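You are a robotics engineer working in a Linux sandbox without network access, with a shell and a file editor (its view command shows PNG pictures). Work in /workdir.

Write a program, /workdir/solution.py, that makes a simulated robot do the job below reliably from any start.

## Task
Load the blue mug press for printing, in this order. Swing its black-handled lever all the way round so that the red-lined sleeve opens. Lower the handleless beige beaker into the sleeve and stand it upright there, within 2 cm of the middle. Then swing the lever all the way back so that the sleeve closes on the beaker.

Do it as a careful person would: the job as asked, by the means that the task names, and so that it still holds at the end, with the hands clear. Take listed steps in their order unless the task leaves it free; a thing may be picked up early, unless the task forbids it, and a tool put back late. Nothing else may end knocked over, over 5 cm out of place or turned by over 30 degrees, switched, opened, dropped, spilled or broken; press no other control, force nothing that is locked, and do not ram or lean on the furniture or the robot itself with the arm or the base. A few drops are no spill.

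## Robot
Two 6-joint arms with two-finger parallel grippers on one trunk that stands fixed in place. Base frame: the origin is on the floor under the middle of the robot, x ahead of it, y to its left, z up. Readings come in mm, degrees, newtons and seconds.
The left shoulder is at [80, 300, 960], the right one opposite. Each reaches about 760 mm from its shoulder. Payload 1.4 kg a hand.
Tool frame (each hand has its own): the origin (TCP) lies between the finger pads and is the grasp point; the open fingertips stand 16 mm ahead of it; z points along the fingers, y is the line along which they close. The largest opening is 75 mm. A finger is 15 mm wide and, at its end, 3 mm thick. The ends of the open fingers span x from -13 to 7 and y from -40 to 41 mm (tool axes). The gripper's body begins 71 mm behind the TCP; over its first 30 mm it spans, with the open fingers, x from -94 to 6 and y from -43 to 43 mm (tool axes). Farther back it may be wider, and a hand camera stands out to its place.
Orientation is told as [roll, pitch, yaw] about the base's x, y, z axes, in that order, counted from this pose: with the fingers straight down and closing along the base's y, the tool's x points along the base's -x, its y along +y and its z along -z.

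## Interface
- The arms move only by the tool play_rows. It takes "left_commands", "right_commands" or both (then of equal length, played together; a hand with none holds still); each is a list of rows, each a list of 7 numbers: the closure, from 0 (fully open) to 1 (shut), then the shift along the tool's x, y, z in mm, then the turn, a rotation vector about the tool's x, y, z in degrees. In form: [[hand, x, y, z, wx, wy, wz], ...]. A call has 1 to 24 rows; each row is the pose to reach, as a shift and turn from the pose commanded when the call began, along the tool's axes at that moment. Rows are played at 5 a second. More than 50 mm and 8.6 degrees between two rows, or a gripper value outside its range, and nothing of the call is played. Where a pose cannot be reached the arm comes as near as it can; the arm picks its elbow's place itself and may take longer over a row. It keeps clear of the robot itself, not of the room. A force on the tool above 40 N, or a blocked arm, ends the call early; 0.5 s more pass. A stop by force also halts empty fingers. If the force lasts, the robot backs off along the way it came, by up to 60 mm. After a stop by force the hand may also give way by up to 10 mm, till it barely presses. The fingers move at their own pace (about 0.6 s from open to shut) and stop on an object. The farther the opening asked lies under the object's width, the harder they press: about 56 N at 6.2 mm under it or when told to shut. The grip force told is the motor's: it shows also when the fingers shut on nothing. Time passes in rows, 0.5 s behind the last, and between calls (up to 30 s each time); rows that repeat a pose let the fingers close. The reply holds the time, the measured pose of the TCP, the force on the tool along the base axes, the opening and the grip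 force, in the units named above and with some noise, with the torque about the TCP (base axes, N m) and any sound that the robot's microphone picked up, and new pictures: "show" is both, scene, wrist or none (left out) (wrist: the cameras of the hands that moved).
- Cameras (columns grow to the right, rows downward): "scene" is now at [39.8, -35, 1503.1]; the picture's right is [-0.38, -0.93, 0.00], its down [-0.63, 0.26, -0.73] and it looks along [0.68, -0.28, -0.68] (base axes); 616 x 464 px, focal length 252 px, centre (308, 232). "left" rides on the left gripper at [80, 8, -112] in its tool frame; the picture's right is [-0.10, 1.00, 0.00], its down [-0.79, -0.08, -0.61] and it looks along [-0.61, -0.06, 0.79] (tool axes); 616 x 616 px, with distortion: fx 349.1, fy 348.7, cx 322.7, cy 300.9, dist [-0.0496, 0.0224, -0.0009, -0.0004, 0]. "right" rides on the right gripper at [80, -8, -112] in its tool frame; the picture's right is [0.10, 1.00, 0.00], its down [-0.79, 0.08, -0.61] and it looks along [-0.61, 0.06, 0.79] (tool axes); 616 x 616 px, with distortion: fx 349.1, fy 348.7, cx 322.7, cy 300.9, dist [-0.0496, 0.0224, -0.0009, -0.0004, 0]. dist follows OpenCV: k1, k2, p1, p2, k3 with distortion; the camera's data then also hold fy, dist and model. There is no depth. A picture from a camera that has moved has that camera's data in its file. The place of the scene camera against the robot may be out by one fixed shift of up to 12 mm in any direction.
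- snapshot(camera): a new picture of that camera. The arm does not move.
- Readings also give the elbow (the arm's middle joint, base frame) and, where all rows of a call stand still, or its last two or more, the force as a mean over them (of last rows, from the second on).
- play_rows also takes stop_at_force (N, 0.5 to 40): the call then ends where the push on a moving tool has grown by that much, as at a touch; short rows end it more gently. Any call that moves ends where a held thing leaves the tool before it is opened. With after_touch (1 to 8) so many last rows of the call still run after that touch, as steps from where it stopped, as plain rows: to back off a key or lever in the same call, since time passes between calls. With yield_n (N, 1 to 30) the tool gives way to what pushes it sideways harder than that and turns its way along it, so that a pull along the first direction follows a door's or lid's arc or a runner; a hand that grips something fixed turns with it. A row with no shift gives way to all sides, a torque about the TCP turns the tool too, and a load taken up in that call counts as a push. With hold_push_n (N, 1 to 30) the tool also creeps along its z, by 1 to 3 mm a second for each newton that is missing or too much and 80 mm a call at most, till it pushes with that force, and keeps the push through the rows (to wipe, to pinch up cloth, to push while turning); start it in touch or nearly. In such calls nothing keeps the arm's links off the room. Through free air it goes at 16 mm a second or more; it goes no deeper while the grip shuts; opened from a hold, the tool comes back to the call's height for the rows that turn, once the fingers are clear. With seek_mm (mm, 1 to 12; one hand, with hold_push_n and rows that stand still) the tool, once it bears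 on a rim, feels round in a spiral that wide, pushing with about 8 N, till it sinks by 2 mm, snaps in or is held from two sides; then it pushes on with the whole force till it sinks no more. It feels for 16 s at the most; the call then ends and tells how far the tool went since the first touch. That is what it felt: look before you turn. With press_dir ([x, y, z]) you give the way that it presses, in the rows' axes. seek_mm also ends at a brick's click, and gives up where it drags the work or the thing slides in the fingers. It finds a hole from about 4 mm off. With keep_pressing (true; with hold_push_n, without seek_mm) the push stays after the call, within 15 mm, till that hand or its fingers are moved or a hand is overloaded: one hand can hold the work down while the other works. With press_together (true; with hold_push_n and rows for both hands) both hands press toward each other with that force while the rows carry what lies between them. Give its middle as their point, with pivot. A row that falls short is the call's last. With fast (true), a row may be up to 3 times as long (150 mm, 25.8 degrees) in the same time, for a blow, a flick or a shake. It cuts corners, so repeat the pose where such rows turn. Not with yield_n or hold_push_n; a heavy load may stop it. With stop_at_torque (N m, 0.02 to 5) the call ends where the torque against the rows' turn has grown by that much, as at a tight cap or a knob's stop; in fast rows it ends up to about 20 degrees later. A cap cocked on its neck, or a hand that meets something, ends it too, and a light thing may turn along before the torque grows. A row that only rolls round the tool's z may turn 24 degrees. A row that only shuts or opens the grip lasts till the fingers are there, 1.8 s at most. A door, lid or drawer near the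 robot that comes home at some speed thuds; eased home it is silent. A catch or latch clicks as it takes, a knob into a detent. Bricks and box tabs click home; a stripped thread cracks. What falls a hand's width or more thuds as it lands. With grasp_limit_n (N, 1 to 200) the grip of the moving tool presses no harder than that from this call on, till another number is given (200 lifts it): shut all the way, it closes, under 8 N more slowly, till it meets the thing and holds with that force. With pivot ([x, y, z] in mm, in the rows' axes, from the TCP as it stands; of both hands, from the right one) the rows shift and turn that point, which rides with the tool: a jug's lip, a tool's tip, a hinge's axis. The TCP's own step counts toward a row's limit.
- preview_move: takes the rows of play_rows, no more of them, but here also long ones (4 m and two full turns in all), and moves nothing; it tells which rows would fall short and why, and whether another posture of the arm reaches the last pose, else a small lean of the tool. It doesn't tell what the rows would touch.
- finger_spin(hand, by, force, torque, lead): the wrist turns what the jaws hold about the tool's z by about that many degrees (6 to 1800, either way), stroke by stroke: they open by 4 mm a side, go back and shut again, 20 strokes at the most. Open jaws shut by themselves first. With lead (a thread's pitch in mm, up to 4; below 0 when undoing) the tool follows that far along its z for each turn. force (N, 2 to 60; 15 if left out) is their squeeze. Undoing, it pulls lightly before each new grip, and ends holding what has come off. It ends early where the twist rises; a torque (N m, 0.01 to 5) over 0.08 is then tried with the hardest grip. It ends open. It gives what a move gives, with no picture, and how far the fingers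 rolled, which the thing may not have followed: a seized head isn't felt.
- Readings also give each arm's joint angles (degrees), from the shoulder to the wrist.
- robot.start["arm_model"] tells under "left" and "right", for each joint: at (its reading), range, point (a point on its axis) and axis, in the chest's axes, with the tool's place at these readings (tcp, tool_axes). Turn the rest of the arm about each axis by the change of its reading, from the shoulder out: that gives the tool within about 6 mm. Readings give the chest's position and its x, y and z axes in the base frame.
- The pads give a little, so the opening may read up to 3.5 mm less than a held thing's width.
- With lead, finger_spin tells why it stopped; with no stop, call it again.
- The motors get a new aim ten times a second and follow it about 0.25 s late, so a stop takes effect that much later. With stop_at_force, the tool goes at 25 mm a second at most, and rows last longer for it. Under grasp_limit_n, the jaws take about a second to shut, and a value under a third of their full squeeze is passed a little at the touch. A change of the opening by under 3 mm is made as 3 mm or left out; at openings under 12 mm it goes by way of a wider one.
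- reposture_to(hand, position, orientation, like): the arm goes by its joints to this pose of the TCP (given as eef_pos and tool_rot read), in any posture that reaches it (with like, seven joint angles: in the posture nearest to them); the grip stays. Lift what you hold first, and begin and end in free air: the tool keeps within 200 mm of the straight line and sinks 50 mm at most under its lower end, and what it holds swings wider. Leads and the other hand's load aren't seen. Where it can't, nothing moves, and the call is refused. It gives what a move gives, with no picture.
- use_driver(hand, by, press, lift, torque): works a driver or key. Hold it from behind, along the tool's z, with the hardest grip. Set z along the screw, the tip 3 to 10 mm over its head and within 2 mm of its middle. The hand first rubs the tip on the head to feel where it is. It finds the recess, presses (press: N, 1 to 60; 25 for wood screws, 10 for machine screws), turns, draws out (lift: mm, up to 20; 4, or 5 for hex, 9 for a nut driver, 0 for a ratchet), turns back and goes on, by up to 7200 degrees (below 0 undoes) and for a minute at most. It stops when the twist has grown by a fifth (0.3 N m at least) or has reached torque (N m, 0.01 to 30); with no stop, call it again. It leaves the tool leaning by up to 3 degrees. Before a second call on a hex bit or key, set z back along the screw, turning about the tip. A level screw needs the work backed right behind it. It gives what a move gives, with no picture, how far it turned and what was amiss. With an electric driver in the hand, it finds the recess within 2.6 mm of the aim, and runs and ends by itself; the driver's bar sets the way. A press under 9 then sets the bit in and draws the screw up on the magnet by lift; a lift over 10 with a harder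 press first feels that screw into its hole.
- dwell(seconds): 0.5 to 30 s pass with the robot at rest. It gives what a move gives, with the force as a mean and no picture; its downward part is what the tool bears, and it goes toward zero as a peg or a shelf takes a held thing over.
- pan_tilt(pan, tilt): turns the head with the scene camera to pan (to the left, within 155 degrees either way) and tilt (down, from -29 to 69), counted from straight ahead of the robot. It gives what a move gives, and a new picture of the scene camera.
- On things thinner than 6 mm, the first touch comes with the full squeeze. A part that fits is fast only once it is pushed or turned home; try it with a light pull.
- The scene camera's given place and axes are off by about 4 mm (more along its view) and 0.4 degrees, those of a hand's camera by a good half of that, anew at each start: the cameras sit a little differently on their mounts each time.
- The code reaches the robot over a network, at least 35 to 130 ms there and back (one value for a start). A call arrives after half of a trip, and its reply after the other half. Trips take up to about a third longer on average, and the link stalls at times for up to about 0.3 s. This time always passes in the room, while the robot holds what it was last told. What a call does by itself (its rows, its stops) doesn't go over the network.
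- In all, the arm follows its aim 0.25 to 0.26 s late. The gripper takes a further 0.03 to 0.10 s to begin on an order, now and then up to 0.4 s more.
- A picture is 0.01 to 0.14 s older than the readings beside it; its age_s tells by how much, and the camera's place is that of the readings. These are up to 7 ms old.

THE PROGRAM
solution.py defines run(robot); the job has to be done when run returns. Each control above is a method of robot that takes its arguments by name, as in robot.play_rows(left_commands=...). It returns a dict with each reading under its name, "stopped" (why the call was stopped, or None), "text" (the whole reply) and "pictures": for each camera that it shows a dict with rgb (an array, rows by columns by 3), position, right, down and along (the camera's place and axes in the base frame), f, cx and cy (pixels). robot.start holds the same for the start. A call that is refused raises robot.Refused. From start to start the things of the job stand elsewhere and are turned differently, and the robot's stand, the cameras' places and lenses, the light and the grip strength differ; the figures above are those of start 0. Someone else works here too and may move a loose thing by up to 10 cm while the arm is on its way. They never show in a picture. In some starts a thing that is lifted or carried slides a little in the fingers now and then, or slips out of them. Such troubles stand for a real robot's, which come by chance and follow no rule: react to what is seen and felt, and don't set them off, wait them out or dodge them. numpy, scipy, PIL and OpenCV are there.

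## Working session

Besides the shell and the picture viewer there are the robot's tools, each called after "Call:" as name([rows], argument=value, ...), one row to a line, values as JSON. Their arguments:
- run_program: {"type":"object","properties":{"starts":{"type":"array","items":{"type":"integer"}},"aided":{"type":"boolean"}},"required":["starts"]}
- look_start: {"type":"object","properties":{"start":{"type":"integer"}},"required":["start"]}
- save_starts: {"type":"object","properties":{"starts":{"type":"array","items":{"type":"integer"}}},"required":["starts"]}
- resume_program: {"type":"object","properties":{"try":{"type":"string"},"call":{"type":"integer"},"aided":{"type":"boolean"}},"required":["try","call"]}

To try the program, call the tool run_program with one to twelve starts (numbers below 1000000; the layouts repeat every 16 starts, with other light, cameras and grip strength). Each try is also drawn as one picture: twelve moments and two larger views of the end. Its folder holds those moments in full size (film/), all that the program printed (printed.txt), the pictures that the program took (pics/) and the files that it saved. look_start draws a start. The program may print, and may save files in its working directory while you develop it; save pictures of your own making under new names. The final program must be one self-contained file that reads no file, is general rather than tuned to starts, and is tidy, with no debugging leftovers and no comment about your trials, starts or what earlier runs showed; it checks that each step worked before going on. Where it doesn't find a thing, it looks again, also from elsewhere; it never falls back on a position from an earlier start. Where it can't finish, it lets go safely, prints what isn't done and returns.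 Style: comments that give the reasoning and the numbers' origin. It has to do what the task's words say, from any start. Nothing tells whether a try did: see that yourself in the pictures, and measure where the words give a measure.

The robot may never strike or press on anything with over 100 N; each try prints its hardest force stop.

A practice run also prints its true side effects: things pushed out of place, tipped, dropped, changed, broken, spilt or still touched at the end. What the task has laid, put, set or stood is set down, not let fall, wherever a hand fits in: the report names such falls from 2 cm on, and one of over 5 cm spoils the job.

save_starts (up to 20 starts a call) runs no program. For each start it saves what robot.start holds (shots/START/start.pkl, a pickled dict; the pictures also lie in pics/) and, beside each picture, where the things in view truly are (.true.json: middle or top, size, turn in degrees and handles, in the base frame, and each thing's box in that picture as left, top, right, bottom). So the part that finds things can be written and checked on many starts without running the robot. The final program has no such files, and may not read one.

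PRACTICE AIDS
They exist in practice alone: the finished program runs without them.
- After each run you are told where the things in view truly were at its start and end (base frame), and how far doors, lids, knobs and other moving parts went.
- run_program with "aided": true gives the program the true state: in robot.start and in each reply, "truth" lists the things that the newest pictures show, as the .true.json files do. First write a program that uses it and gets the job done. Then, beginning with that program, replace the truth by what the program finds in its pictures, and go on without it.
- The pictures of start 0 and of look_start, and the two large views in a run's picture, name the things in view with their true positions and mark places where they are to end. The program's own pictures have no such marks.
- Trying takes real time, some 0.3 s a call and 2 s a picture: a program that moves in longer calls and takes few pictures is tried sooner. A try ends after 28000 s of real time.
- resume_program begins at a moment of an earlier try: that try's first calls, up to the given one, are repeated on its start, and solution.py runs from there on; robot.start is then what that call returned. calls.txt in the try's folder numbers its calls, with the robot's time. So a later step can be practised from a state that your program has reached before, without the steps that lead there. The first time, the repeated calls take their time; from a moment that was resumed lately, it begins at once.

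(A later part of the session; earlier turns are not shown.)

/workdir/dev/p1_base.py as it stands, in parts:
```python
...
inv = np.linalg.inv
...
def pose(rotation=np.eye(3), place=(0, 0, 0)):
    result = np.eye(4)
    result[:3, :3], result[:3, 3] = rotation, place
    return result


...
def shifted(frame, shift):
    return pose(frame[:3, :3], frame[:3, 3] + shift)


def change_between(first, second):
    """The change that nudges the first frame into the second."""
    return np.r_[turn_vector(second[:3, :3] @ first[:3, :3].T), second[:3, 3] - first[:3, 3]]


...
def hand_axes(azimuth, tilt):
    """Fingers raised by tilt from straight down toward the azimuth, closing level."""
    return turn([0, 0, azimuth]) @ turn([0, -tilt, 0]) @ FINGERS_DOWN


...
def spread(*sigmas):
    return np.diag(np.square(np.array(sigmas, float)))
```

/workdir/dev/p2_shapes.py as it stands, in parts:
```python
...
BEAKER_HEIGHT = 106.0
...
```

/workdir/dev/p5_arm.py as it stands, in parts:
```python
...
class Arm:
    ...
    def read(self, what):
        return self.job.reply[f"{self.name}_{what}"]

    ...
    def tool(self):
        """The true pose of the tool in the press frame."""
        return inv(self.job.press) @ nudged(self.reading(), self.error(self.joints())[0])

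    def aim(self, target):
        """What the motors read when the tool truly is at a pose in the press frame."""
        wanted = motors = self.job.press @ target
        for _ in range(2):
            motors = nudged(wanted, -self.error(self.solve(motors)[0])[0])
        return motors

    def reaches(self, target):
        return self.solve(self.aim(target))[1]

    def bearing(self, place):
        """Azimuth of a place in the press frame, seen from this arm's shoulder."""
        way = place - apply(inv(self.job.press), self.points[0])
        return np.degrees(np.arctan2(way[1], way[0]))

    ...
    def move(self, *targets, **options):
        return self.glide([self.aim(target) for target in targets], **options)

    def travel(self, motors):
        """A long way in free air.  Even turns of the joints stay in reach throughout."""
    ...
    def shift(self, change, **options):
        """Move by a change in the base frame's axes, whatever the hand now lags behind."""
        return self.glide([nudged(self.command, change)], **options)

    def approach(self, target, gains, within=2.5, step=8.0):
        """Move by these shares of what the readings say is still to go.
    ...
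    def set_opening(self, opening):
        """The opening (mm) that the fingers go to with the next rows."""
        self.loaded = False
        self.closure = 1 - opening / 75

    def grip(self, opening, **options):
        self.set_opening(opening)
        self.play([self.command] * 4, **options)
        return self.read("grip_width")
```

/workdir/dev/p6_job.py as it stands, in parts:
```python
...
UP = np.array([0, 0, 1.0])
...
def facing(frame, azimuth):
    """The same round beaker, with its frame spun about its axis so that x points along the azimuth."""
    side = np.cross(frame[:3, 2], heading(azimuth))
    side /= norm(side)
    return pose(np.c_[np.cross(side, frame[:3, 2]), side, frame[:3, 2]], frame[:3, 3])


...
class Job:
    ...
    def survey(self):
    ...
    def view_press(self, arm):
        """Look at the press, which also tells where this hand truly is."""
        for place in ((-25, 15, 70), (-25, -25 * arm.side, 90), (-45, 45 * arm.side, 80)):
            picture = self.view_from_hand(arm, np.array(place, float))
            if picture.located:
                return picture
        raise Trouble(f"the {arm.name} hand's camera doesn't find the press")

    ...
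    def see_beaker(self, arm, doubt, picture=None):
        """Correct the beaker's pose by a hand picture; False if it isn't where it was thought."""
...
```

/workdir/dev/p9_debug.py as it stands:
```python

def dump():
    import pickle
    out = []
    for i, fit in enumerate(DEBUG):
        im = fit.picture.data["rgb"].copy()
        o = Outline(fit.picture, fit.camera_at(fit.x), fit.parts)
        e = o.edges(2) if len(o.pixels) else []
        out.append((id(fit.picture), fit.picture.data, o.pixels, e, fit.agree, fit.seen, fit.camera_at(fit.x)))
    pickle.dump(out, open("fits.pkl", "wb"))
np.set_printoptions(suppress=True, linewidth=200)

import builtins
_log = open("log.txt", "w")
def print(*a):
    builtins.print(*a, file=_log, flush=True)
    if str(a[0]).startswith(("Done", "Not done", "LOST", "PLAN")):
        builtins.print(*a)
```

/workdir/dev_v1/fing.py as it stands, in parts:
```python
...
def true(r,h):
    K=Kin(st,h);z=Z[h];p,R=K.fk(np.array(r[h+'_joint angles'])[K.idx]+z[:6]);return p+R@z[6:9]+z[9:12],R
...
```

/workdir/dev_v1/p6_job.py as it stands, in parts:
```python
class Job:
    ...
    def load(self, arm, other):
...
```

Call:
resume_program(try="011_start58", call=34)

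```text
start 58: the program ran to its end; ended at 88 s after 12 calls; force stops 0; side effects: bisque ware is still touched; picture: runs/013_start58/film.png
truly, at the start (base frame, mm): mug press clamp middle [528.0, 8.0, 974.0], turned to 58.0 degrees (shut 0.0, open 58.0); bisque beaker middle [468.0, -271.0, 933.0], turned 32.0 degrees; mug press cradle top [598.0, 0.0, 904.0], turned -90.0 degrees; hardboard place mat middle [513.0, 280.0, 886.0], turned -87.0 degrees; hardboard place mat middle [513.0, 280.0, 882.0], turned -90.0 degrees; heat press heat dial middle [599.0, 465.0, 922.0], turned to 0.0 degrees (shut 0.0, open 180.0); transfer card middle [678.0, 280.0, 883.0], turned -93.0 degrees; transfer card middle [678.0, 280.0, 881.0], turned -90.0 degrees; screen bench fourth unit top drawer middle [617.0, 407.0, 741.0], slid to 0.0 (shut 0.0, open 380.0); heat press power switch middle [631.0, 480.0, 1015.0], turned to -24.0 degrees (shut -24.0, open 24.0); mug press jaw middle [573.0, 4.0, 949.0], turned to -0.0 degrees (shut 0.0, open 14.0); mug with transfer middle [668.0, -247.0, 927.0], turned -90.0 degrees; screen bench fourth unit second drawer middle [617.0, 407.0, 595.0], slid to 0.0 (shut 0.0, open 380.0); mug press middle [633.0, 0.0, 960.0], turned -90.0 degrees; heat press middle [698.0, 625.0, 947.0], turned -90.0 degrees
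truly, at the end (base frame, mm): mug press clamp middle [510.0, 87.0, 974.0], turned to -0.0 degrees (shut 0.0, open 58.0); bisque beaker middle [475.0, -258.0, 1062.0], turned 43.0 degrees; mug press cradle top [598.0, 0.0, 904.0], turned -90.0 degrees; mug with transfer middle [668.0, -247.0, 927.0], turned -90.0 degrees; mug press power switch middle [706.0, -60.0, 1055.0], turned to -24.0 degrees (shut -24.0, open 24.0); hardboard place mat middle [513.0, 280.0, 886.0], turned -87.0 degrees; hardboard place mat middle [513.0, 280.0, 882.0], turned -90.0 degrees; mug press jaw middle [530.0, 46.0, 949.0], turned to -0.0 degrees (shut 0.0, open 14.0); heat press power switch middle [631.0, 480.0, 1015.0], turned to -24.0 degrees (shut -24.0, open 24.0); heat press heat dial middle [599.0, 465.0, 922.0], turned to 0.0 degrees (shut 0.0, open 180.0); mug press middle [633.0, 0.0, 960.0], turned -90.0 degrees; transfer card middle [678.0, 280.0, 883.0], turned -93.0 degrees; transfer card middle [678.0, 280.0, 881.0], turned -90.0 degrees
truly, parts that move: mug press clamp turns from 0 (shut) to 58 (open) degrees: 58 at the start, -0 to 58 on the way, -0 at the end; heat press heat dial turns from 0 (shut) to 180 (open) degrees: 0 at the start, 0 to 0 on the way, 0 at the end; screen bench fourth unit top drawer slides from 0 (shut) to 380 (open) mm: 0 at the start, 0 to 0 on the way, 0 at the end; heat press power switch turns from -24 (shut) to 24 (open) degrees: -24 at the start, -24 to -24 on the way, -24 at the end; mug press jaw turns from 0 (shut) to 14 (open) degrees: -0 at the start, -0 to -0 on the way, -0 at the end; screen bench fourth unit second drawer slides from 0 (shut) to 380 (open) mm: 0 at the start, 0 to 0 on the way, 0 at the end; mug press power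 switch turns from -24 (shut) to 24 (open) degrees: -24 at the start, -24 to -24 on the way, -24 at the end
70.0 [478.6, -303.4, 995.0] 28.3 0.0 [-0.8, -0.5, -3.5] 
71.9 [474.9, -235.7, 999.4] 28.3 0.0 [-2.1, -2.6, -3.8] 
73.7 [477.0, -233.9, 976.2] 28.3 0.1 [0.4, -0.3, 4.1] 
75.5 [478.9, -234.4, 961.8] 28.6 0.2 [0.3, 0.0, 2.3] 
76.5 [478.9, -234.4, 961.7] 28.6 0.2 [0.7, -0.6, 2.7] 
78.2 [480.7, -235.2, 962.5] 13.9 56.1 [0.7, -0.3, 4.1] 
80.0 [469.4, -236.8, 968.7] 13.2 55.9 [-3.2, 0.2, -5.4] 
81.4 [471.3, -235.9, 1009.1] 13.2 56.2 [-0.5, -1.5, -3.9] 
82.8 [471.3, -235.9, 1049.0] 13.2 55.7 [-3.5, -2.4, -7.0] 
84.2 [470.6, -236.7, 1096.6] 13.0 56.2 [-4.5, -0.2, -6.5] 
86.1 [471.1, -175.7, 1096.0] 11.0 55.8 [-1.6, -1.9, -3.1] 
87.9 [472.7, -232.9, 1094.3] 10.8 56.2 [2.7, 1.8, -0.3]
```

```bash
cd /workdir/dev; cat > exp1.py <<'E'

def pinch2(tilt, dip, xtip):
    """corner at x = xtip from the beaker's middle"""
    y = -np.sqrt(37**2 - min(abs(xtip), 12)**2) + 1
    axes = hand_axes(0, tilt)
    return pose(axes, np.array([xtip, y, BEAKER_HEIGHT - dip]) - axes @ [6, 0, 16])

def run(robot):
    job = Job(robot)
    job.survey()
    arm = job.right
    job.view_press(arm)
    base = arm.bearing(job.beaker[:3, 3])
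    trials = [(30, 15, 2, a) for a in (0, 12, 24, 36, -12, -24)] + [(t, d, x, 0) for t, d, x in (
        (30, 25, 4), (45, 15, 3), (45, 22, 7), (45, 28, 10), (52, 15, 6), (52, 20, 9), (52, 24, 12), (62, 8, 5), (62, 12, 8), (62, 16, 12), (62, 16, 4), (62, 16, 20))]
    first = True
    for tilt, dip, xt, a in trials:
        def grasp(h=0.0):
            return shifted(facing(job.beaker, base + a) @ pinch2(tilt, dip, xt), h * UP)
        if not arm.reaches(grasp(40)):
            print("RES unreachable", tilt, dip, xt, a); continue
        arm.set_opening(28)
        if first:
            arm.travel(arm.aim(grasp(70))); first = False
        else:
            arm.move(grasp(50), step=20)
        job.see_beaker(arm, spread(1.5, 1.5, 8, 8, 5))
        arm.approach(grasp(dip + 14), (0.8, 0.8), within=5)
        arm.approach(grasp(0), (0.45, 0.55, 0.65, 0.7, 0.8, 0.8), within=1.5)
        job.see_beaker(arm, spread(1.5, 1.5, 3, 3, 3))
        arm.approach(grasp(0), (0.8, 0.8), within=1.5)
        before = change_between(pinch2(tilt, dip, xt), inv(facing(job.beaker, base + a)) @ arm.tool())
        w = arm.grip(0, grasp_limit_n=200)
        job.see_beaker(arm, spread(3, 3, 3, 3, 3))
        after = change_between(pinch2(tilt, dip, xt), inv(facing(job.beaker, base + a)) @ arm.tool())
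        tr = [t for t in job.snap.get("truth", []) if "beaker" in t["name"]]
        print("RES", (tilt, dip, xt, a), "w", w, "before", before.round(1), "after", after.round(1), {k: v for k, v in tr[0].items() if k in ("yaw", "turn", "tilt", "turn_deg", "yaw_deg")} if tr else "")
        arm.grip(28)
        arm.shift([0, 0, 0, 0, 0, 50], step=15)
    print("RES", tr)
    dump()
E
cat p1_base.py p2_shapes.py p3_fit.py p4_find.py p5_arm.py p6_job.py p9_debug.py exp1.py > ../solution.py
```

```text
(no output)
```

Call:
run_program(starts=[58], aided=true)

```text
start 58: the program ran to its end; ended at 355 s after 260 calls; force stops 0; side effects: none; picture: runs/014_start58/film.png
truly, at the start (base frame, mm): mug press clamp middle [528.0, 8.0, 974.0], turned to 58.0 degrees (shut 0.0, open 58.0); bisque beaker middle [468.0, -271.0, 933.0], turned 32.0 degrees; mug press cradle top [598.0, 0.0, 904.0], turned -90.0 degrees; hardboard place mat middle [513.0, 280.0, 886.0], turned -87.0 degrees; hardboard place mat middle [513.0, 280.0, 882.0], turned -90.0 degrees; heat press heat dial middle [599.0, 465.0, 922.0], turned to 0.0 degrees (shut 0.0, open 180.0); transfer card middle [678.0, 280.0, 883.0], turned -93.0 degrees; transfer card middle [678.0, 280.0, 881.0], turned -90.0 degrees; screen bench fourth unit top drawer middle [617.0, 407.0, 741.0], slid to 0.0 (shut 0.0, open 380.0); heat press power switch middle [631.0, 480.0, 1015.0], turned to -24.0 degrees (shut -24.0, open 24.0); mug press jaw middle [573.0, 4.0, 949.0], turned to -0.0 degrees (shut 0.0, open 14.0); mug with transfer middle [668.0, -247.0, 927.0], turned -90.0 degrees; screen bench fourth unit second drawer middle [617.0, 407.0, 595.0], slid to 0.0 (shut 0.0, open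 380.0); mug press middle [633.0, 0.0, 960.0], turned -90.0 degrees; heat press middle [698.0, 625.0, 947.0], turned -90.0 degrees
truly, at the end (base frame, mm): mug press clamp middle [528.0, 8.0, 974.0], turned to 58.0 degrees (shut 0.0, open 58.0); bisque beaker middle [495.0, -320.0, 933.0], turned 68.0 degrees; mug with transfer middle [668.0, -247.0, 927.0], turned -90.0 degrees; hardboard place mat middle [513.0, 280.0, 886.0], turned -87.0 degrees; hardboard place mat middle [513.0, 280.0, 882.0], turned -90.0 degrees; heat press heat dial middle [599.0, 465.0, 922.0], turned to 0.0 degrees (shut 0.0, open 180.0); mug press power switch middle [706.0, -60.0, 1055.0], turned to -24.0 degrees (shut -24.0, open 24.0); mug press jaw middle [573.0, 4.0, 949.0], turned to -0.0 degrees (shut 0.0, open 14.0); mug press middle [633.0, 0.0, 960.0], turned -90.0 degrees; transfer card middle [678.0, 280.0, 883.0], turned -93.0 degrees; transfer card middle [678.0, 280.0, 881.0], turned -90.0 degrees
truly, parts that move: mug press clamp turns from 0 (shut) to 58 (open) degrees: 58 at the start, 58 to 58 on the way, 58 at the end; heat press heat dial turns from 0 (shut) to 180 (open) degrees: 0 at the start, 0 to 0 on the way, 0 at the end; screen bench fourth unit top drawer slides from 0 (shut) to 380 (open) mm: 0 at the start, 0 to 0 on the way, 0 at the end; heat press power switch turns from -24 (shut) to 24 (open) degrees: -24 at the start, -24 to -24 on the way, -24 at the end; mug press jaw turns from 0 (shut) to 14 (open) degrees: -0 at the start, -0 to -0 on the way, -0 at the end; screen bench fourth unit second drawer slides from 0 (shut) to 380 (open) mm: 0 at the start, 0 to 0 on the way, 0 at the end; mug press power switch turns from -24 (shut) to 24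 (open) degrees: -24 at the start, -24 to -24 on the way, -24 at the end
```

```bash
cd /workdir; grep RES runs/014_start58/log.txt | cut -c1-400
```

```text
RES (30, 15, 2, 0) w 8.2 before [-0.2 -0.2  0.1 -1.1 -0.4  1.6] after [-0.2  0.2  0.2 -3.6  2.5  1.1] {'yaw': 26.0, 'tilt': 0}
RES (30, 15, 2, 12) w 2.9 before [ 0.   0.  -0.1 -0.8  0.6 -0.8] after [ 0.6  0.1 -0.1 -4.5  4.4 -0.2] {'yaw': 17.0, 'tilt': 1}
RES (30, 15, 2, 24) w 2.9 before [-0.3 -0.3  0.  -0.4  0.2 -0.5] after [-0.1  1.6  0.1  6.4  4.3  5. ] {'yaw': 29.0, 'tilt': 1}
RES (30, 15, 2, 36) w 2.9 before [-0.3 -0.3 -0.2  0.  -0.9  1. ] after [ 0.2  0.6 -0.1  5.6  4.3  1.6] {'yaw': 40.0, 'tilt': 1}
RES (30, 15, 2, -12) w 2.9 before [-0.  -0.1 -0.1 -0.4  0.6 -0.8] after [ 0.9  0.4  0.3  6.4  4.3 -1.2] {'yaw': 53.0, 'tilt': 1}
RES (30, 15, 2, -24) w 3.1 before [-0.3  0.1 -0.2 -0.8 -0.1  0.4] after [ 0.3 -0.1 -0.1 -6.4  4.6  0.5] {'yaw': 41.0, 'tilt': 1}
RES (30, 25, 4, 0) w 10.3 before [ 0.   0.4  0.   0.1  0.6 -0.1] after [-0.5  0.1  0.1 -1.4  2.7  0.3] {'yaw': 38.0, 'tilt': 1}
RES (45, 15, 3, 0) w 9.4 before [ 0.   0.2 -0.1 -0.6 -0.3 -0.7] after [-1.1  0.9  0.1  3.1  2.6 -0.2] {'yaw': 44.0, 'tilt': 1}
RES (45, 22, 7, 0) w 10.3 before [ 0.1  0.3 -0.1 -0.5 -1.   0.2] after [-0.1  0.5  0.5  0.8  3.1 -0.8] {'yaw': 46.0, 'tilt': 1}
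RES (45, 28, 10, 0) w 11.5 before [ 0.2  0.8 -0.  -1.4 -0.2 -5. ] after [ 0.5  1.2  0.3 -1.1  3.3 -4.5] {'yaw': 48.0, 'tilt': 1}
RES (52, 15, 6, 0) w 2.9 before [-0.1 -0.   0.  -0.9  0.3  1.2] after [ 0.7 -0.4  0.1  5.6  3.8  0.3] {'yaw': 65.0, 'tilt': 1}
RES (52, 20, 9, 0) w 3.1 before [-0.  -0.   0.1 -0.4  0.  -1.2] after [ 1.   1.6  0.2  0.3  3.3 -0.5] {'yaw': 65.0, 'tilt': 2}
RES (52, 24, 12, 0) w 3.1 before [-0.1 -0.1 -0.2 -0.4 -0.4 -0.9] after [ 1.1  3.2 -0.  -0.4  2.5  0.9] {'yaw': 65.0, 'tilt': 4}
RES (62, 8, 5, 0) w 2.9 before [ 0.  -0.8 -0.1 -0.4 -0.4 -0.2] after [-0.6 -0.9  0.4 -0.9  4.  -0.7] {'yaw': 65.0, 'tilt': 1}
RES (62, 12, 8, 0) w 2.9 before [-0.1 -0.3  0.1 -0.5  0.8 -0.4] after [ 0.4  0.1  0.2 -0.2  3.5 -0.7] {'yaw': 65.0, 'tilt': 1}
RES (62, 16, 12, 0) w 2.9 before [-0.2  0.1  0.1  0.2  0.1  1.4] after [0.5 0.4 0.  0.3 2.4 2.4] {'yaw': 65.0, 'tilt': 1}
RES (62, 16, 4, 0) w 3.4 before [-0.  -0.7  0.2  1.2  0.2  1.9] after [-0.4  2.1  0.2  4.   4.2  3.4] {'yaw': 67.0, 'tilt': 2}
RES (62, 16, 20, 0) w 2.9 before [ 0.2  0.  -0.  -0.4  0.4  0.3] after [ 0.6 -0.6  0.2 -5.9  2.5  1.4] {'yaw': 65.0, 'tilt': 1}
RES [{'name': 'bisque beaker', 'centre': [495.0, -320.0, 934.0], 'size': [78.0, 68.0, 106.0], 'yaw': 65.0, 'tilt': 1, 'foot_top_z': [880.0, 987.0]}]
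```

```bash
cd /workdir; cat > solution.py <<'E'
import numpy as np
from scipy.spatial.transform import Rotation
FD=np.diag([-1.,1,-1])
def run(robot):
    r=robot.start
    R=Rotation.from_euler("xyz", r["right_tool_rot"], degrees=True).as_matrix()@FD
    def go(cl, d, n, w=(0,0,0), **k):
        d=R.T@np.array(d,float); w=R.T@np.array(w,float)
        rows=[[cl,*map(float,d*(i+1)/n),*map(float,w*(i+1)/n)] for i in range(n)]
        r=robot.play_rows(right_commands=rows, **k)
        print(r["t"], r["right_eef_pos"], r["right_grip_width"], r["right_gripper_force"], r["right_wrist_force"], r["stopped"] or "")
        return r
    go(1,(0,0,0),24)
    go(1,(0,0,34),6)
    go(1,(0,0,40),4)
    go(1,(0,0,40),4)
    go(1,(0,0,40),4)
    go(1,(0,60,0),6)
    go(1,(0,-60,0),6)
E
```

```text
(no output)
```

Call:
resume_program(try="011_start58", call=35)

```text
start 58: the program ran to its end; ended at 85 s after 7 calls; force stops 0; side effects: bisque ware is still touched; picture: runs/015_start58/film.png
truly, at the start (base frame, mm): mug press clamp middle [528.0, 8.0, 974.0], turned to 58.0 degrees (shut 0.0, open 58.0); bisque beaker middle [468.0, -271.0, 933.0], turned 32.0 degrees; mug press cradle top [598.0, 0.0, 904.0], turned -90.0 degrees; hardboard place mat middle [513.0, 280.0, 886.0], turned -87.0 degrees; hardboard place mat middle [513.0, 280.0, 882.0], turned -90.0 degrees; heat press heat dial middle [599.0, 465.0, 922.0], turned to 0.0 degrees (shut 0.0, open 180.0); transfer card middle [678.0, 280.0, 883.0], turned -93.0 degrees; transfer card middle [678.0, 280.0, 881.0], turned -90.0 degrees; screen bench fourth unit top drawer middle [617.0, 407.0, 741.0], slid to 0.0 (shut 0.0, open 380.0); heat press power switch middle [631.0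, 480.0, 1015.0], turned to -24.0 degrees (shut -24.0, open 24.0); mug press jaw middle [573.0, 4.0, 949.0], turned to -0.0 degrees (shut 0.0, open 14.0); mug with transfer middle [668.0, -247.0, 927.0], turned -90.0 degrees; screen bench fourth unit second drawer middle [617.0, 407.0, 595.0], slid to 0.0 (shut 0.0, open 380.0); mug press middle [633.0, 0.0, 960.0], turned -90.0 degrees; heat press middle [698.0, 625.0, 947.0], turned -90.0 degrees
truly, at the end (base frame, mm): mug press clamp middle [510.0, 87.0, 974.0], turned to -0.0 degrees (shut 0.0, open 58.0); bisque beaker middle [471.0, -272.0, 1064.0], turned 26.0 degrees; mug press cradle top [598.0, 0.0, 904.0], turned -90.0 degrees; mug with transfer middle [668.0, -247.0, 927.0], turned -90.0 degrees; hardboard place mat middle [513.0, 280.0, 886.0], turned -87.0 degrees; hardboard place mat middle [513.0, 280.0, 882.0], turned -90.0 degrees; heat press power switch middle [631.0, 480.0, 1015.0], turned to -24.0 degrees (shut -24.0, open 24.0); heat press heat dial middle [599.0, 465.0, 922.0], turned to 0.0 degrees (shut 0.0, open 180.0); mug press jaw middle [530.0, 46.0, 949.0], turned to -0.0 degrees (shut 0.0, open 14.0); mug press middle [633.0, 0.0, 960.0], turned -90.0 degrees; transfer card middle [678.0, 280.0, 883.0], turned -93.0 degrees; transfer card middle [678.0, 280.0, 881.0], turned -90.0 degrees
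truly, parts that move: mug press clamp turns from 0 (shut) to 58 (open) degrees: 58 at the start, -0 to 58 on the way, -0 at the end; heat press heat dial turns from 0 (shut) to 180 (open) degrees: 0 at the start, 0 to 0 on the way, 0 at the end; screen bench fourth unit top drawer slides from 0 (shut) to 380 (open) mm: 0 at the start, 0 to 0 on the way, 0 at the end; heat press power switch turns from -24 (shut) to 24 (open) degrees: -24 at the start, -24 to -24 on the way, -24 at the end; mug press jaw turns from 0 (shut) to 14 (open) degrees: -0 at the start, -0 to -0 on the way, -0 at the end; screen bench fourth unit second drawer slides from 0 (shut) to 380 (open) mm: 0 at the start, 0 to 0 on the way, 0 at the end; mug press power switch turns from -24 (shut) to 24 (open) degrees: -24 at the start, -24 to -24 on the way, -24 at the end
75.7 [479.7, -303.6, 966.0] 11.5 56.2 [0.5, -1.2, 2.6] 
77.5 [470.8, -302.7, 976.4] 10.3 56.2 [-0.1, -1.0, -3.8] 
78.9 [472.9, -303.2, 1016.8] 10.3 56.2 [-0.4, 0.0, -5.0] 
80.3 [474.2, -303.5, 1058.5] 10.3 56.0 [-3.8, 0.1, -6.7] 
81.7 [474.5, -303.2, 1103.7] 10.3 56.4 [-3.8, -0.4, -5.6] 
83.5 [473.6, -245.9, 1099.7] 10.3 56.1 [-2.6, -2.1, -2.9] 
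85.4 [477.1, -302.5, 1100.1] 10.3 55.9 [0.5, 0.7, -2.6]
```

```bash
cd /workdir; python3 - <<'E'
s=open('solution.py').read()
i=s.index('    go(1,(0,0,0),24)')
s=s[:i]+'''    c=1-28/75
    r=go(c,(0,0,-1),5,w=(0,0,27),pivot=[float(v) for v in R.T@np.array([-4,35,0.])])
    R=Rotation.from_euler("xyz", r["right_tool_rot"], degrees=True).as_matrix()@FD
    go(1,(0,0,0),4,grasp_limit_n=200,show="wrist")
    go(1,(0,0,48),6,show="wrist")
    go(1,(0,50,0),12,show="wrist")
    go(1,(0,0,0),6,show="both")
'''
open('solution.py','w').write(s)
E
```

```text
(no output)
```

Call:
resume_program(try="011_start58", call=33)

```text
start 58: the program ran to its end; ended at 78 s after 5 calls; force stops 0; side effects: none; picture: runs/016_start58/film.png
truly, at the start (base frame, mm): mug press clamp middle [528.0, 8.0, 974.0], turned to 58.0 degrees (shut 0.0, open 58.0); bisque beaker middle [468.0, -271.0, 933.0], turned 32.0 degrees; mug press cradle top [598.0, 0.0, 904.0], turned -90.0 degrees; hardboard place mat middle [513.0, 280.0, 886.0], turned -87.0 degrees; hardboard place mat middle [513.0, 280.0, 882.0], turned -90.0 degrees; heat press heat dial middle [599.0, 465.0, 922.0], turned to 0.0 degrees (shut 0.0, open 180.0); transfer card middle [678.0, 280.0, 883.0], turned -93.0 degrees; transfer card middle [678.0, 280.0, 881.0], turned -90.0 degrees; screen bench fourth unit top drawer middle [617.0, 407.0, 741.0], slid to 0.0 (shut 0.0, open 380.0); heat press power switch middle [631.0, 480.0, 1015.0], turned to -24.0 degrees (shut -24.0, open 24.0); mug press jaw middle [573.0, 4.0, 949.0], turned to -0.0 degrees (shut 0.0, open 14.0); mug with transfer middle [668.0, -247.0, 927.0], turned -90.0 degrees; screen bench fourth unit second drawer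 middle [617.0, 407.0, 595.0], slid to 0.0 (shut 0.0, open 380.0); mug press middle [633.0, 0.0, 960.0], turned -90.0 degrees; heat press middle [698.0, 625.0, 947.0], turned -90.0 degrees
truly, at the end (base frame, mm): mug press clamp middle [510.0, 87.0, 974.0], turned to -0.0 degrees (shut 0.0, open 58.0); bisque beaker middle [500.0, -261.0, 933.0], turned 32.0 degrees; mug press cradle top [598.0, 0.0, 904.0], turned -90.0 degrees; mug with transfer middle [668.0, -247.0, 927.0], turned -90.0 degrees; mug press power switch middle [706.0, -60.0, 1055.0], turned to -24.0 degrees (shut -24.0, open 24.0); hardboard place mat middle [513.0, 280.0, 886.0], turned -87.0 degrees; hardboard place mat middle [513.0, 280.0, 882.0], turned -90.0 degrees; mug press jaw middle [530.0, 46.0, 949.0], turned to -0.0 degrees (shut 0.0, open 14.0); mug press middle [633.0, 0.0, 960.0], turned -90.0 degrees; heat press power switch middle [631.0, 480.0, 1015.0], turned to -24.0 degrees (shut -24.0, open 24.0); heat press heat dial middle [599.0, 465.0, 922.0], turned to 0.0 degrees (shut 0.0, open 180.0); transfer card middle [678.0, 280.0, 883.0], turned -93.0 degrees; transfer card middle [678.0, 280.0, 881.0], turned -90.0 degrees
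truly, parts that move: mug press clamp turns from 0 (shut) to 58 (open) degrees: 58 at the start, -0 to 58 on the way, -0 at the end; heat press heat dial turns from 0 (shut) to 180 (open) degrees: 0 at the start, 0 to 0 on the way, 0 at the end; screen bench fourth unit top drawer slides from 0 (shut) to 380 (open) mm: 0 at the start, 0 to 0 on the way, 0 at the end; heat press power switch turns from -24 (shut) to 24 (open) degrees: -24 at the start, -24 to -24 on the way, -24 at the end; mug press jaw turns from 0 (shut) to 14 (open) degrees: -0 at the start, -0 to -0 on the way, -0 at the end; screen bench fourth unit second drawer slides from 0 (shut) to 380 (open) mm: 0 at the start, 0 to 0 on the way, 0 at the end; mug press power switch turns from -24 (shut) to 24 (open) degrees: -24 at the start, -24 to -24 on the way, -24 at the end
68.9 [493.6, -295.6, 963.6] 28.3 0.1 [-3.7, 1.5, -1.6] 
70.7 [493.2, -293.7, 966.7] 3.4 56.1 [-2.5, 0.3, 1.4] 
72.5 [488.5, -295.6, 994.2] 3.1 56.3 [2.5, -0.2, -2.9] 
76.3 [493.5, -249.5, 1006.4] 0.0 38.3 [0.1, 0.5, 0.3] stopped in row 12 (right hand): the held thing left the tool; the commanded pose is now the measured one
78.2 [493.5, -249.5, 1006.4] 0.0 38.7 [0.9, -0.1, 0.7]
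```

```bash
cd /workdir; for d in runs/00[5-9]* runs/01[01]*; do f=$d/log.txt; [ -f $f ] || f=$d/printed.txt; echo -n "$(basename $d): "; grep -h "hold \[" $f | sed 's/.*hold \[//; s/\]//' | awk '{printf "%s/%s ", $4,$6}'; grep -h "left the tool" $f | wc -l; done; awk '/lever seen/{n++} n>=5' runs/011_start15/log.txt | grep -v TRUE | cut -c1-250 | head -50
```

```text
005_start0: 0
006_start0: 0
007_start0: 0
008_start1: 0
008_start2: -2.2/-0.1 -1.8/-0. -2.5/-0.1 -2.4/0. -2.3/0.1 0
008_start3: -0.9/-1.3 -1.3/-1.2 -0.8/-1.4 -0.9/-1.2 -1./-1.2 0
008_start5: -6.6/2. -6.8/2.1 -6.8/2.2 -6.6/2.1 -6.8/2.2 0
008_start6: -0.4/1.7 -0.7/1.9 -0.7/1.8 -0.3/2. -0.2/1.9 0
008_start7: 0.7/-0.5 0.7/-0.5 0.5/-0.4 0.7/-0.5 0.8/-0.5 0
009_start1: 3.7/-0.5 3.6/-0.5 3.7/-0.6 3.8/-0.6 3.7/-0.6 3.8/-0.7 0
009_start10: -0.4/-2.2 -0.6/-2.1 -0.7/-2.1 -0.3/-2.1 -0.2/-2.1 0./-2.2 0
009_start11: 0
009_start12: -1.4/0.8 -1.4/0.8 -1.8/0.9 -1.6/0.9 -1.5/0.7 -1.6/0.7 0
009_start13: -6.5/2.4 -6.9/2.6 -6.8/2.7 -6.5/2.6 -6.3/2.6 -5.8/2.4 0
009_start14: 1.9/1. 1.5/1. 1.2/1.2 1.6/1.1 1.8/1. 1.7/0.4 0
009_start15: 0.5/-2.1 0.1/-2. 0.2/-2. 0.3/-2. 0.5/-2. 0.7/-2.3 0
009_start4: -1.1/0.5 -1.4/0.5 -1.4/0.7 -1.2/0.6 -1.1/0.6 -1./0.1 0
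009_start8: 2.2/0.9 2.1/0.9 2.3/0.9 2.5/0.9 2.6/0.9 2.7/0.7 0
009_start9: -0.2/-2.1 -0.7/-1.9 -0.6/-1.9 -0.1/-1.9 0.1/-1.9 0.4/-2.1 0
010_start11: 0
011_start108: -0.3/-0. -0.3/-0.1 -0.6/0.1 -0.2/-0. -0.2/-0.1 -0.2/-0.3 0
011_start11: 2.9/0.1 3./0.1 2.9/0.1 3./0.1 3.3/0.1 3.2/-0.4 0
011_start12: 0.6/0.9 0.5/4.2 -0.1/9.3 0.3/9.2 0.4/12.8 1.7/12.4 0
011_start15: -0.8/0. -1.3/0.3 -1.3/0.2 -1.1/0.3 -0.8/0.2 -0.8/0.1 0
011_start20: 0.8/0.9 1.3/0.8 0.2/1. 0.4/1. 0.4/1. 0.5/0.6 0
011_start37: -5.7/2.4 -6.2/2.5 -6.6/2.7 -6.6/2.6 -6.5/2.6 -7.7/1. 0
011_start58: -3.5/2.3 -3.3/3.4 1
011_start75: -9.4/4.4 -9.6/4.7 -9.9/4.3 -9.7/4.5 -9.5/4.6 -9.4/4.7 0
lever seen 58.0
   right t 126.0 n 9 at [-123.5   96.1  117.1] lag [-0.3  0.5 -0.2 -3.2 -1.8 -2.3] q [ 48.9  16.7 101.7  -7.5 116.1  10.3] dq [ 0.2 -0.4  0.6  0.6  0.3  0.3] F [-3.5, -3.0, -1.6] [-0.01, 0.02, -0.02] w 52.4 0.0  
   right t 127.0 n 2 at [-120.2   98.2  120.6] lag [-0.   0.3  0.1 -2.7 -1.6 -0.4] q [ 48.7  17.  101.1  -8.  115.6  10. ] dq [ 0.1 -0.6  0.5  0.4 -0.1  0.3] F [-4.8, -4.4, -2.4] [0.01, 0.03, -0.07] w 52.4 0.1  
   right t 130.5 n 4 at [-118.9   97.7  122. ] lag [-0.2  0.2 -0.1 -1.5 -2.2  1. ] q [ 48.6  17.  100.8  -8.  115.8   9.7] dq [-0.  -0.5  0.2  0.6  0.1  0.1] F [-2.0, -1.9, -0.6] [0.04, -0.03, -0.02] w 20.7 15.4  
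   right t 136.0 n 24 at [-95.3  -7.8 122. ] lag [  0.9  -0.1   3.9 -10.6  15.1   3. ] q [ 30.6   5.1 116.4 -14.7  90.6  -1.5] dq [ 1.2 -0.7  0.6 -0.4 -2.8 -0.1] F [-4.8, 0.2, -0.1] [-0.01, -0.15, 0.14] w 20.7 13.7  
   right t 137.1 n 2 at [-90.7 -12.9 121.8] lag [  0.8   0.1   3.8 -10.7  14.6   2.8] q [ 29.8   5.6 115.6 -14.   90.5  -1.6] dq [ 1.1 -0.8  0.5  0.1 -2.8 -0.1] F [-7.4, 0.3, 0.1] [-0.09, -0.17, 0.07] w 20.7 12.7  
      past 6 is 1.9
   right t 138.1 n 2 at [-89.4 -14.1 121.3] lag [  0.7   0.2   4.4 -14.6  17.7   2.3] q [ 29.5   5.7 115.6 -14.1  90.2  -1.6] dq [ 1.6 -1.2  0.9  0.1 -2.9 -0.1] F [-9.8, -1.0, -0.2] [-0.08, -0.09, 0.11] w 20.7 13.3  
      past 9 is 1.0
   right t 139.9 n 6 at [-90.3 -12.  122.3] lag [ 0.7 -0.   1.7 -1.4  6.8  3.3] q [ 30.3   5.7 115.5 -14.1  91.8  -1.3] dq [ 0.2  0.1 -0.6  0.1 -1.6  0.1] F [1.4, 1.1, 0.3] [-0.01, 0.04, 0.12] w 20.7 13.1  
   right t 141.6 n 4 at [-88.5 -16.5 120.9] lag [ 0.4 -0.   0.5  0.4  2.3  1.8] q [ 30.    5.6 115.8 -14.3  92.7  -1.3] dq [-0.   0.1 -0.4  0.1 -0.6  0.1] F [1.4, 1.8, -0.1] [0.06, -0.05, 0.05] w 51.7 0.0  
   right t 143.6 n 7 at [-135.2  -37.7  160.8] lag [ 0.2 -0.1 -0.2  4.2  1.2  0.7] q [ 31.2  -7.5 119.5  -4.8  93.9  -1.1] dq [-0.2  0.9 -0.8 -0.3  0.   0.1] F [3.5, 0.9, 1.3] [0.04, -0.07, 0.04] w 51.7 0.1  
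   look right 118/136 err [ -1.4   8.1   0.6  18.2  -9.9 -31.1] new [ 0.   0.2  0.6  1.4 -3.9 -0.6] sd [0.4 0.4 0.4 1.8 1.7 1.8] 
lever seen 2.2
   right t 146.9 n 9 at [-95.1 -17.9 118.1] lag [-0.2  0.6  0.3 -1.8 -3.1 -1.2] q [ 30.9   4.8 116.6 -13.4  93.6  -1.3] dq [-0.4 -0.5  0.3  0.8 -0.7 -0.1] F [-3.0, -2.6, -0.3] [-0.04, 0.03, 0.05] w 51.7 0.0  
   right t 150.3 n 4 at [-93.9 -15.8 120.2] lag [ 0.1 -0.1  0.1 -1.  -1.2  1.1] q [ 31.2   4.9 116.6 -14.2  94.   -1.2] dq [-0.1 -0.4  0.3  0.1 -0.2 -0.1] F [-3.2, -0.7, -1.1] [-0.02, -0.02, -0.02] w 21.4 13.0  
   right t 152.2 n 6 at [-92.9 -18.4 119.6] lag [ 0.2  0.1  1.5 -7.9  4.8  0.5] q [ 30.6   4.9 116.6 -14.1  93.3  -1.2] dq [ 0.6 -1.   1.   0.1 -0.9 -0. ] F [-6.7, -0.9, -0.7] [-0.01, -0.05, 0.03] w 21.4 13.3  
   right t 153.2 n 2 at [-91.6 -19.9 119.4] lag [  0.2   0.7   2.5 -11.4   8.    0.2] q [ 30.1   5.1 116.  -13.2  92.3  -1.2] dq [ 0.9 -1.3  0.9  0.9 -1.7 -0. ] F [-9.4, -1.6, 0.3] [-0.08, -0.1, 0.03] w 21.4 13.1  
      past 6 is -0.1
   right t 155.0 n 6 at [-92.2 -18.  119.7] lag [ 0.2  0.7  1.5 -4.7  2.9  0.5] q [ 30.3   5.1 115.9 -13.1  92.6  -1.1] dq [ 0.  -0.6 -0.   1.1 -1.6  0.1] F [-2.5, -1.2, 1.6] [-0.05, 0.07, 0.14] w 21.4 13.2  
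   right t 156.7 n 4 at [-91.  -20.2 117.8] lag [-0.2  0.7  0.6 -3.4  0.8 -1.5] q [ 30.4   5.4 115.9 -13.1  93.5  -1.1] dq [ 0.1 -0.4  0.1  1.  -0.6  0. ] F [-3.7, -1.8, 0.8] [-0.07, 0.08, 0.06] w 52.4 0.1  
   right t 158.7 n 7 at [-132.7  -39.9  160.2] lag [ 0.  -0.2 -0.2  4.7  1.1  0.1] q [ 31.7  -7.1 119.3  -5.1  95.4  -0.9] dq [-0.2  1.  -0.7 -0.5  0.  -0.1] F [3.3, 1.1, 0.6] [0.03, -0.11, 0.03] w 52.4 0.0  
   look right 105/134 err [ -1.5   8.1   0.9  19.  -11.2 -30.5] new [-0.   0.1  0.4  0.8 -1.6  0.5] sd [0.2 0.2 0.2 0.9 0.9 0.9] 
lever seen 0.8
   right t 163.4 n 17 at [-131.8  -32.7  234. ] lag [ 0.2 -0.5 -0.1  0.9 -0.9  3. ] q [30.9 21.7 50.2 64.2 93.   0.4] dq [-0.1 -0.1 -0.3 -0.1 -0.  -0.1] F [-0.3, -0.5, 0.4] [-0.02, -0.02, 0.05] w 52.4 0.0  
   look right 94/127 err [ -1.8   7.3  -1.1   7.2 -10.2 -19. ] new [ 0.  -0.1  0.1 -0.8  0.6  0.3] sd [0.2 0.2 0.2 0.9 1.1 0.9] 
   beaker 75 83 foot [ 6.4  1.6 26.8] lean 1.6 x [ 0.7 -1.5  1.7  1.1  3.4]
stands True
   right t 168.0 n 18 at [-279.2 -318.4  205.4] lag [-0.1  0.5  0.3  2.   0.4  0.1] q [-16.1 -16.6  94.4  67.8  86.5  -5.4] dq [ 0.3  0.8 -0.8  0.5  0.2 -0.1] F [2.5, 0.5, 1.9] [0.01, 0.04, 0.02] w 52.4 0.1  
Done
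```

```bash
cd /workdir; for s in 20 37; do echo == $s; grep -n "PLAN\|TRUE bisque\|beaker not\|beaker at" runs/011_start$s/log.txt | cut -c1-110 | uniq -f1 | head -14; awk '/PLAN/{f++} f==1' runs/011_start$s/log.txt | grep " t " | cut -c1-80 | head -5; done; python3 - <<'E'
import json,glob
for s in range(16):
    T={}
    for f in glob.glob(f'shots/{s}/pics/*.true.json')+glob.glob(f'shots/{s}/*.true.json'):
        d=json.load(open(f))
        for t in (d if isinstance(d,list) else d.get('things',[])):
            T[t['name']]=t
    c=T.get('mug press cradle',{}); b=T.get('bisque beaker',{})
    cc=c.get('centre') or c.get('top'); bb=b.get('centre')
    print(s,cc,bb, None if not(cc and bb) else (bb[0]-cc[0],bb[1]-cc[1]), b.get('yaw'))
E
cat dev/reach2.py | head -40; cat dev/sumry.py
```

```text
== 20
6:      TRUE bisque beaker [532.0, -163.0, 933.0] 0 None
52:beaker at [ -65.6 -215.7   -0.2]
53:PLAN left [ 1.  0. 24.] 60
57:   beaker not seen 32 101
59:      TRUE bisque beaker [469.0, -151.0, 933.0] 0 None
67:beaker at [-130.1 -203.9    0.4]
68:PLAN left [ 1.  0. 24.] 58
74:      TRUE bisque beaker [469.0, -151.0, 933.0] 0 None
94:      TRUE bisque beaker [463.0, -145.0, 946.0] 4 None
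100:      TRUE bisque beaker [476.0, -144.0, 1037.0] 3 None
106:      TRUE bisque beaker [590.0, 38.0, 1059.0] 2 None
112:      TRUE bisque beaker [592.0, 44.0, 1007.0] 2 None
118:      TRUE bisque beaker [602.0, 52.0, 978.0] 2 None
132:      TRUE bisque beaker [605.0, 50.0, 958.0] 1 None
   left t 66.8 n 24 at [-132.  -195.4  163.9] lag [ 0.2 -0.   0.  -0.3  4.4  2.2
   left t 67.8 n 2 at [-132.  -195.5  164. ] lag [ 0.2 -0.   0.  -0.3  4.3  2.3]
   left t 73.6 n 24 at [-279.6  321.4  212.8] lag [ 0.3 -0.6  0.   2.9  1.7  0.8
   left t 74.6 n 2 at [-279.6  321.4  212.9] lag [ 0.2 -0.5  0.   2.9  1.7  0.8]
== 37
6:      TRUE bisque beaker [560.0, -136.0, 933.0] 0 None
45:beaker at [ -87.5 -288.7    0.8]
46:PLAN left [ 1.  0. 24.] 60
51:   beaker not seen 0 0
53:      TRUE bisque beaker [543.0, -216.0, 933.0] 0 None
61:beaker at [-103.2 -371.3   -0.7]
62:PLAN left [ 1.  0. 24.] 72
68:      TRUE bisque beaker [543.0, -216.0, 933.0] 0 None
89:      TRUE bisque beaker [541.0, -217.0, 943.0] 2 None
95:      TRUE bisque beaker [558.0, -128.0, 1030.0] 3 None
101:      TRUE bisque beaker [641.0, 141.0, 1050.0] 2 None
107:      TRUE bisque beaker [640.0, 144.0, 1017.0] 1 None
113:      TRUE bisque beaker [652.0, 150.0, 1001.0] 2 None
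132:      TRUE bisque beaker [657.0, 151.0, 959.0] 2 None
   left t 54.5 n 24 at [-155.8 -273.8  163.2] lag [ 0.5  0.2  0.1 -1.2  2.9  0.5
   left t 55.3 n 1 at [-155.8 -273.9  163.2] lag [ 0.5  0.2  0.1 -1.2  2.8  0.5]
   left t 61.0 n 24 at [-326.   220.1  218.6] lag [ 0.2 -0.3  0.   3.3 -1.1  1.4
   left t 61.9 n 1 at [-326.   220.1  218.6] lag [ 0.2 -0.3  0.   3.3 -1.1  1.4]
0 [598.0, 0.0, 904.0] [528.0, -220.0, 933.0] (-70.0, -220.0) -39.0
1 [598.0, -50.0, 904.0] [560.0, -301.0, 933.0] (-38.0, -251.0) 76.0
2 [598.0, 50.0, 904.0] [462.0, -243.0, 933.0] (-136.0, -293.0) 117.0
3 [598.0, 0.0, 904.0] [451.0, -224.0, 933.0] (-147.0, -224.0) -79.0
4 [598.0, 50.0, 904.0] [532.0, -163.0, 933.0] (-66.0, -213.0) -40.0
5 None [560.0, -136.0, 933.0] None 95.0
6 [598.0, 50.0, 904.0] [548.0, -207.0, 933.0] (-50.0, -257.0) 11.0
7 [648.0, 150.0, 904.0] [572.0, -141.0, 933.0] (-76.0, -291.0) -2.0
8 [598.0, -50.0, 904.0] [511.0, -326.0, 933.0] (-87.0, -276.0) 55.0
9 None [500.0, -188.0, 933.0] None 48.0
10 [598.0, 0.0, 904.0] [468.0, -271.0, 933.0] (-130.0, -271.0) 32.0
11 [648.0, 150.0, 904.0] [607.0, -72.0, 933.0] (-41.0, -222.0) 170.0
12 [648.0, 150.0, 904.0] [589.0, -104.0, 933.0] (-59.0, -254.0) 90.0
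13 [598.0, 0.0, 904.0] [484.0, -250.0, 933.0] (-114.0, -250.0) -116.0
14 None [550.0, -124.0, 933.0] None -97.0
15 None [454.0, -140.0, 933.0] None -91.0
exec(open('/workdir/dev/common.py').read())
exec(open('/workdir/dev/p5_arm.py').read())
exec(open('/workdir/dev/p6_job.py').read())
for s in range(16):
    class R: start=pickle.load(open(f'/workdir/shots/{s}/start.pkl','rb'))
    T={t['name']:t for c in ('scene','left','right') for t in json.load(open(f'/workdir/shots/{s}/pics/000_{c}.true.json'))['things']}
    job=Job(R); job.press=pose(place=np.add(T['mug press']['centre'],(-35,0,-80)))
    b=np.array(T['bisque beaker']['centre'])-job.press[:3,3]-[0,0,53]
    out=[]
    for d in [(0,0)]+[100*heading(a)[:2] for a in range(0,360,45)]:
        job.beaker=pose(place=b+[*d,0])
        try: a,g,t=job.plan(); out.append(f'{a.name[0]}{t}')
        except Trouble: out.append('---')
    print(s,job.press[:2,3],b[:2],out,[[arm.reaches(job.handle_grasp(arm,a)) for a in (-15,30,73)] for arm in job.arms])
import sys,glob,re,json
import numpy as np
for d in sorted(glob.glob(f'/workdir/runs/{int(sys.argv[1]):03d}_*'),key=lambda s:int(s.split('start')[1])):
    try: L=open(d+'/log.txt').read().split('\n')
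    except FileNotFoundError: continue
    def nums(s): return np.array(re.findall(r'-?\d+\.?\d*',s),float)
    news=[nums(l.split('new')[1].split('sd')[0]) for l in L if 'look' in l and float(l.split('sd [')[1].split()[0])<1.5]
    plan=[l.split()[1][0]+l.split()[-1] for l in L if l.startswith('PLAN')]
    miss=[l.split('miss')[1].strip() for l in L if 'pinch miss' in l]
    hold=[nums(l) for l in L if ' hold ' in l]
    tb=[nums(l.split('beaker')[1])[:4] for l in L if 'TRUE bisque' in l]
    flags={k:sum(k in l for l in L) for k in ('AFRESH','not seen','out of reach','LOST','not pink','force','blocked','sound')}
    w=[l.split(' w ')[1].split()[0] for l in L if ' w ' in l and 0<float(l.split(' w ')[1].split()[0])<16]
    print(d.split('_')[-1],plan,'maxnew',np.abs(news).max(0)[3:] if news else '', 'miss',miss,'hold',hold[0] if hold else '','drift',np.round(np.ptp(hold[:-1],axis=0).max(),1) if len(hold)>1 else '','w',w[:1]+w[-1:],{k:v for k,v in flags.items() if v},'lev',[l.split()[-1] for l in L if l.startswith('lever seen')],L[-2][:40],tb[-1] if tb else '')
```

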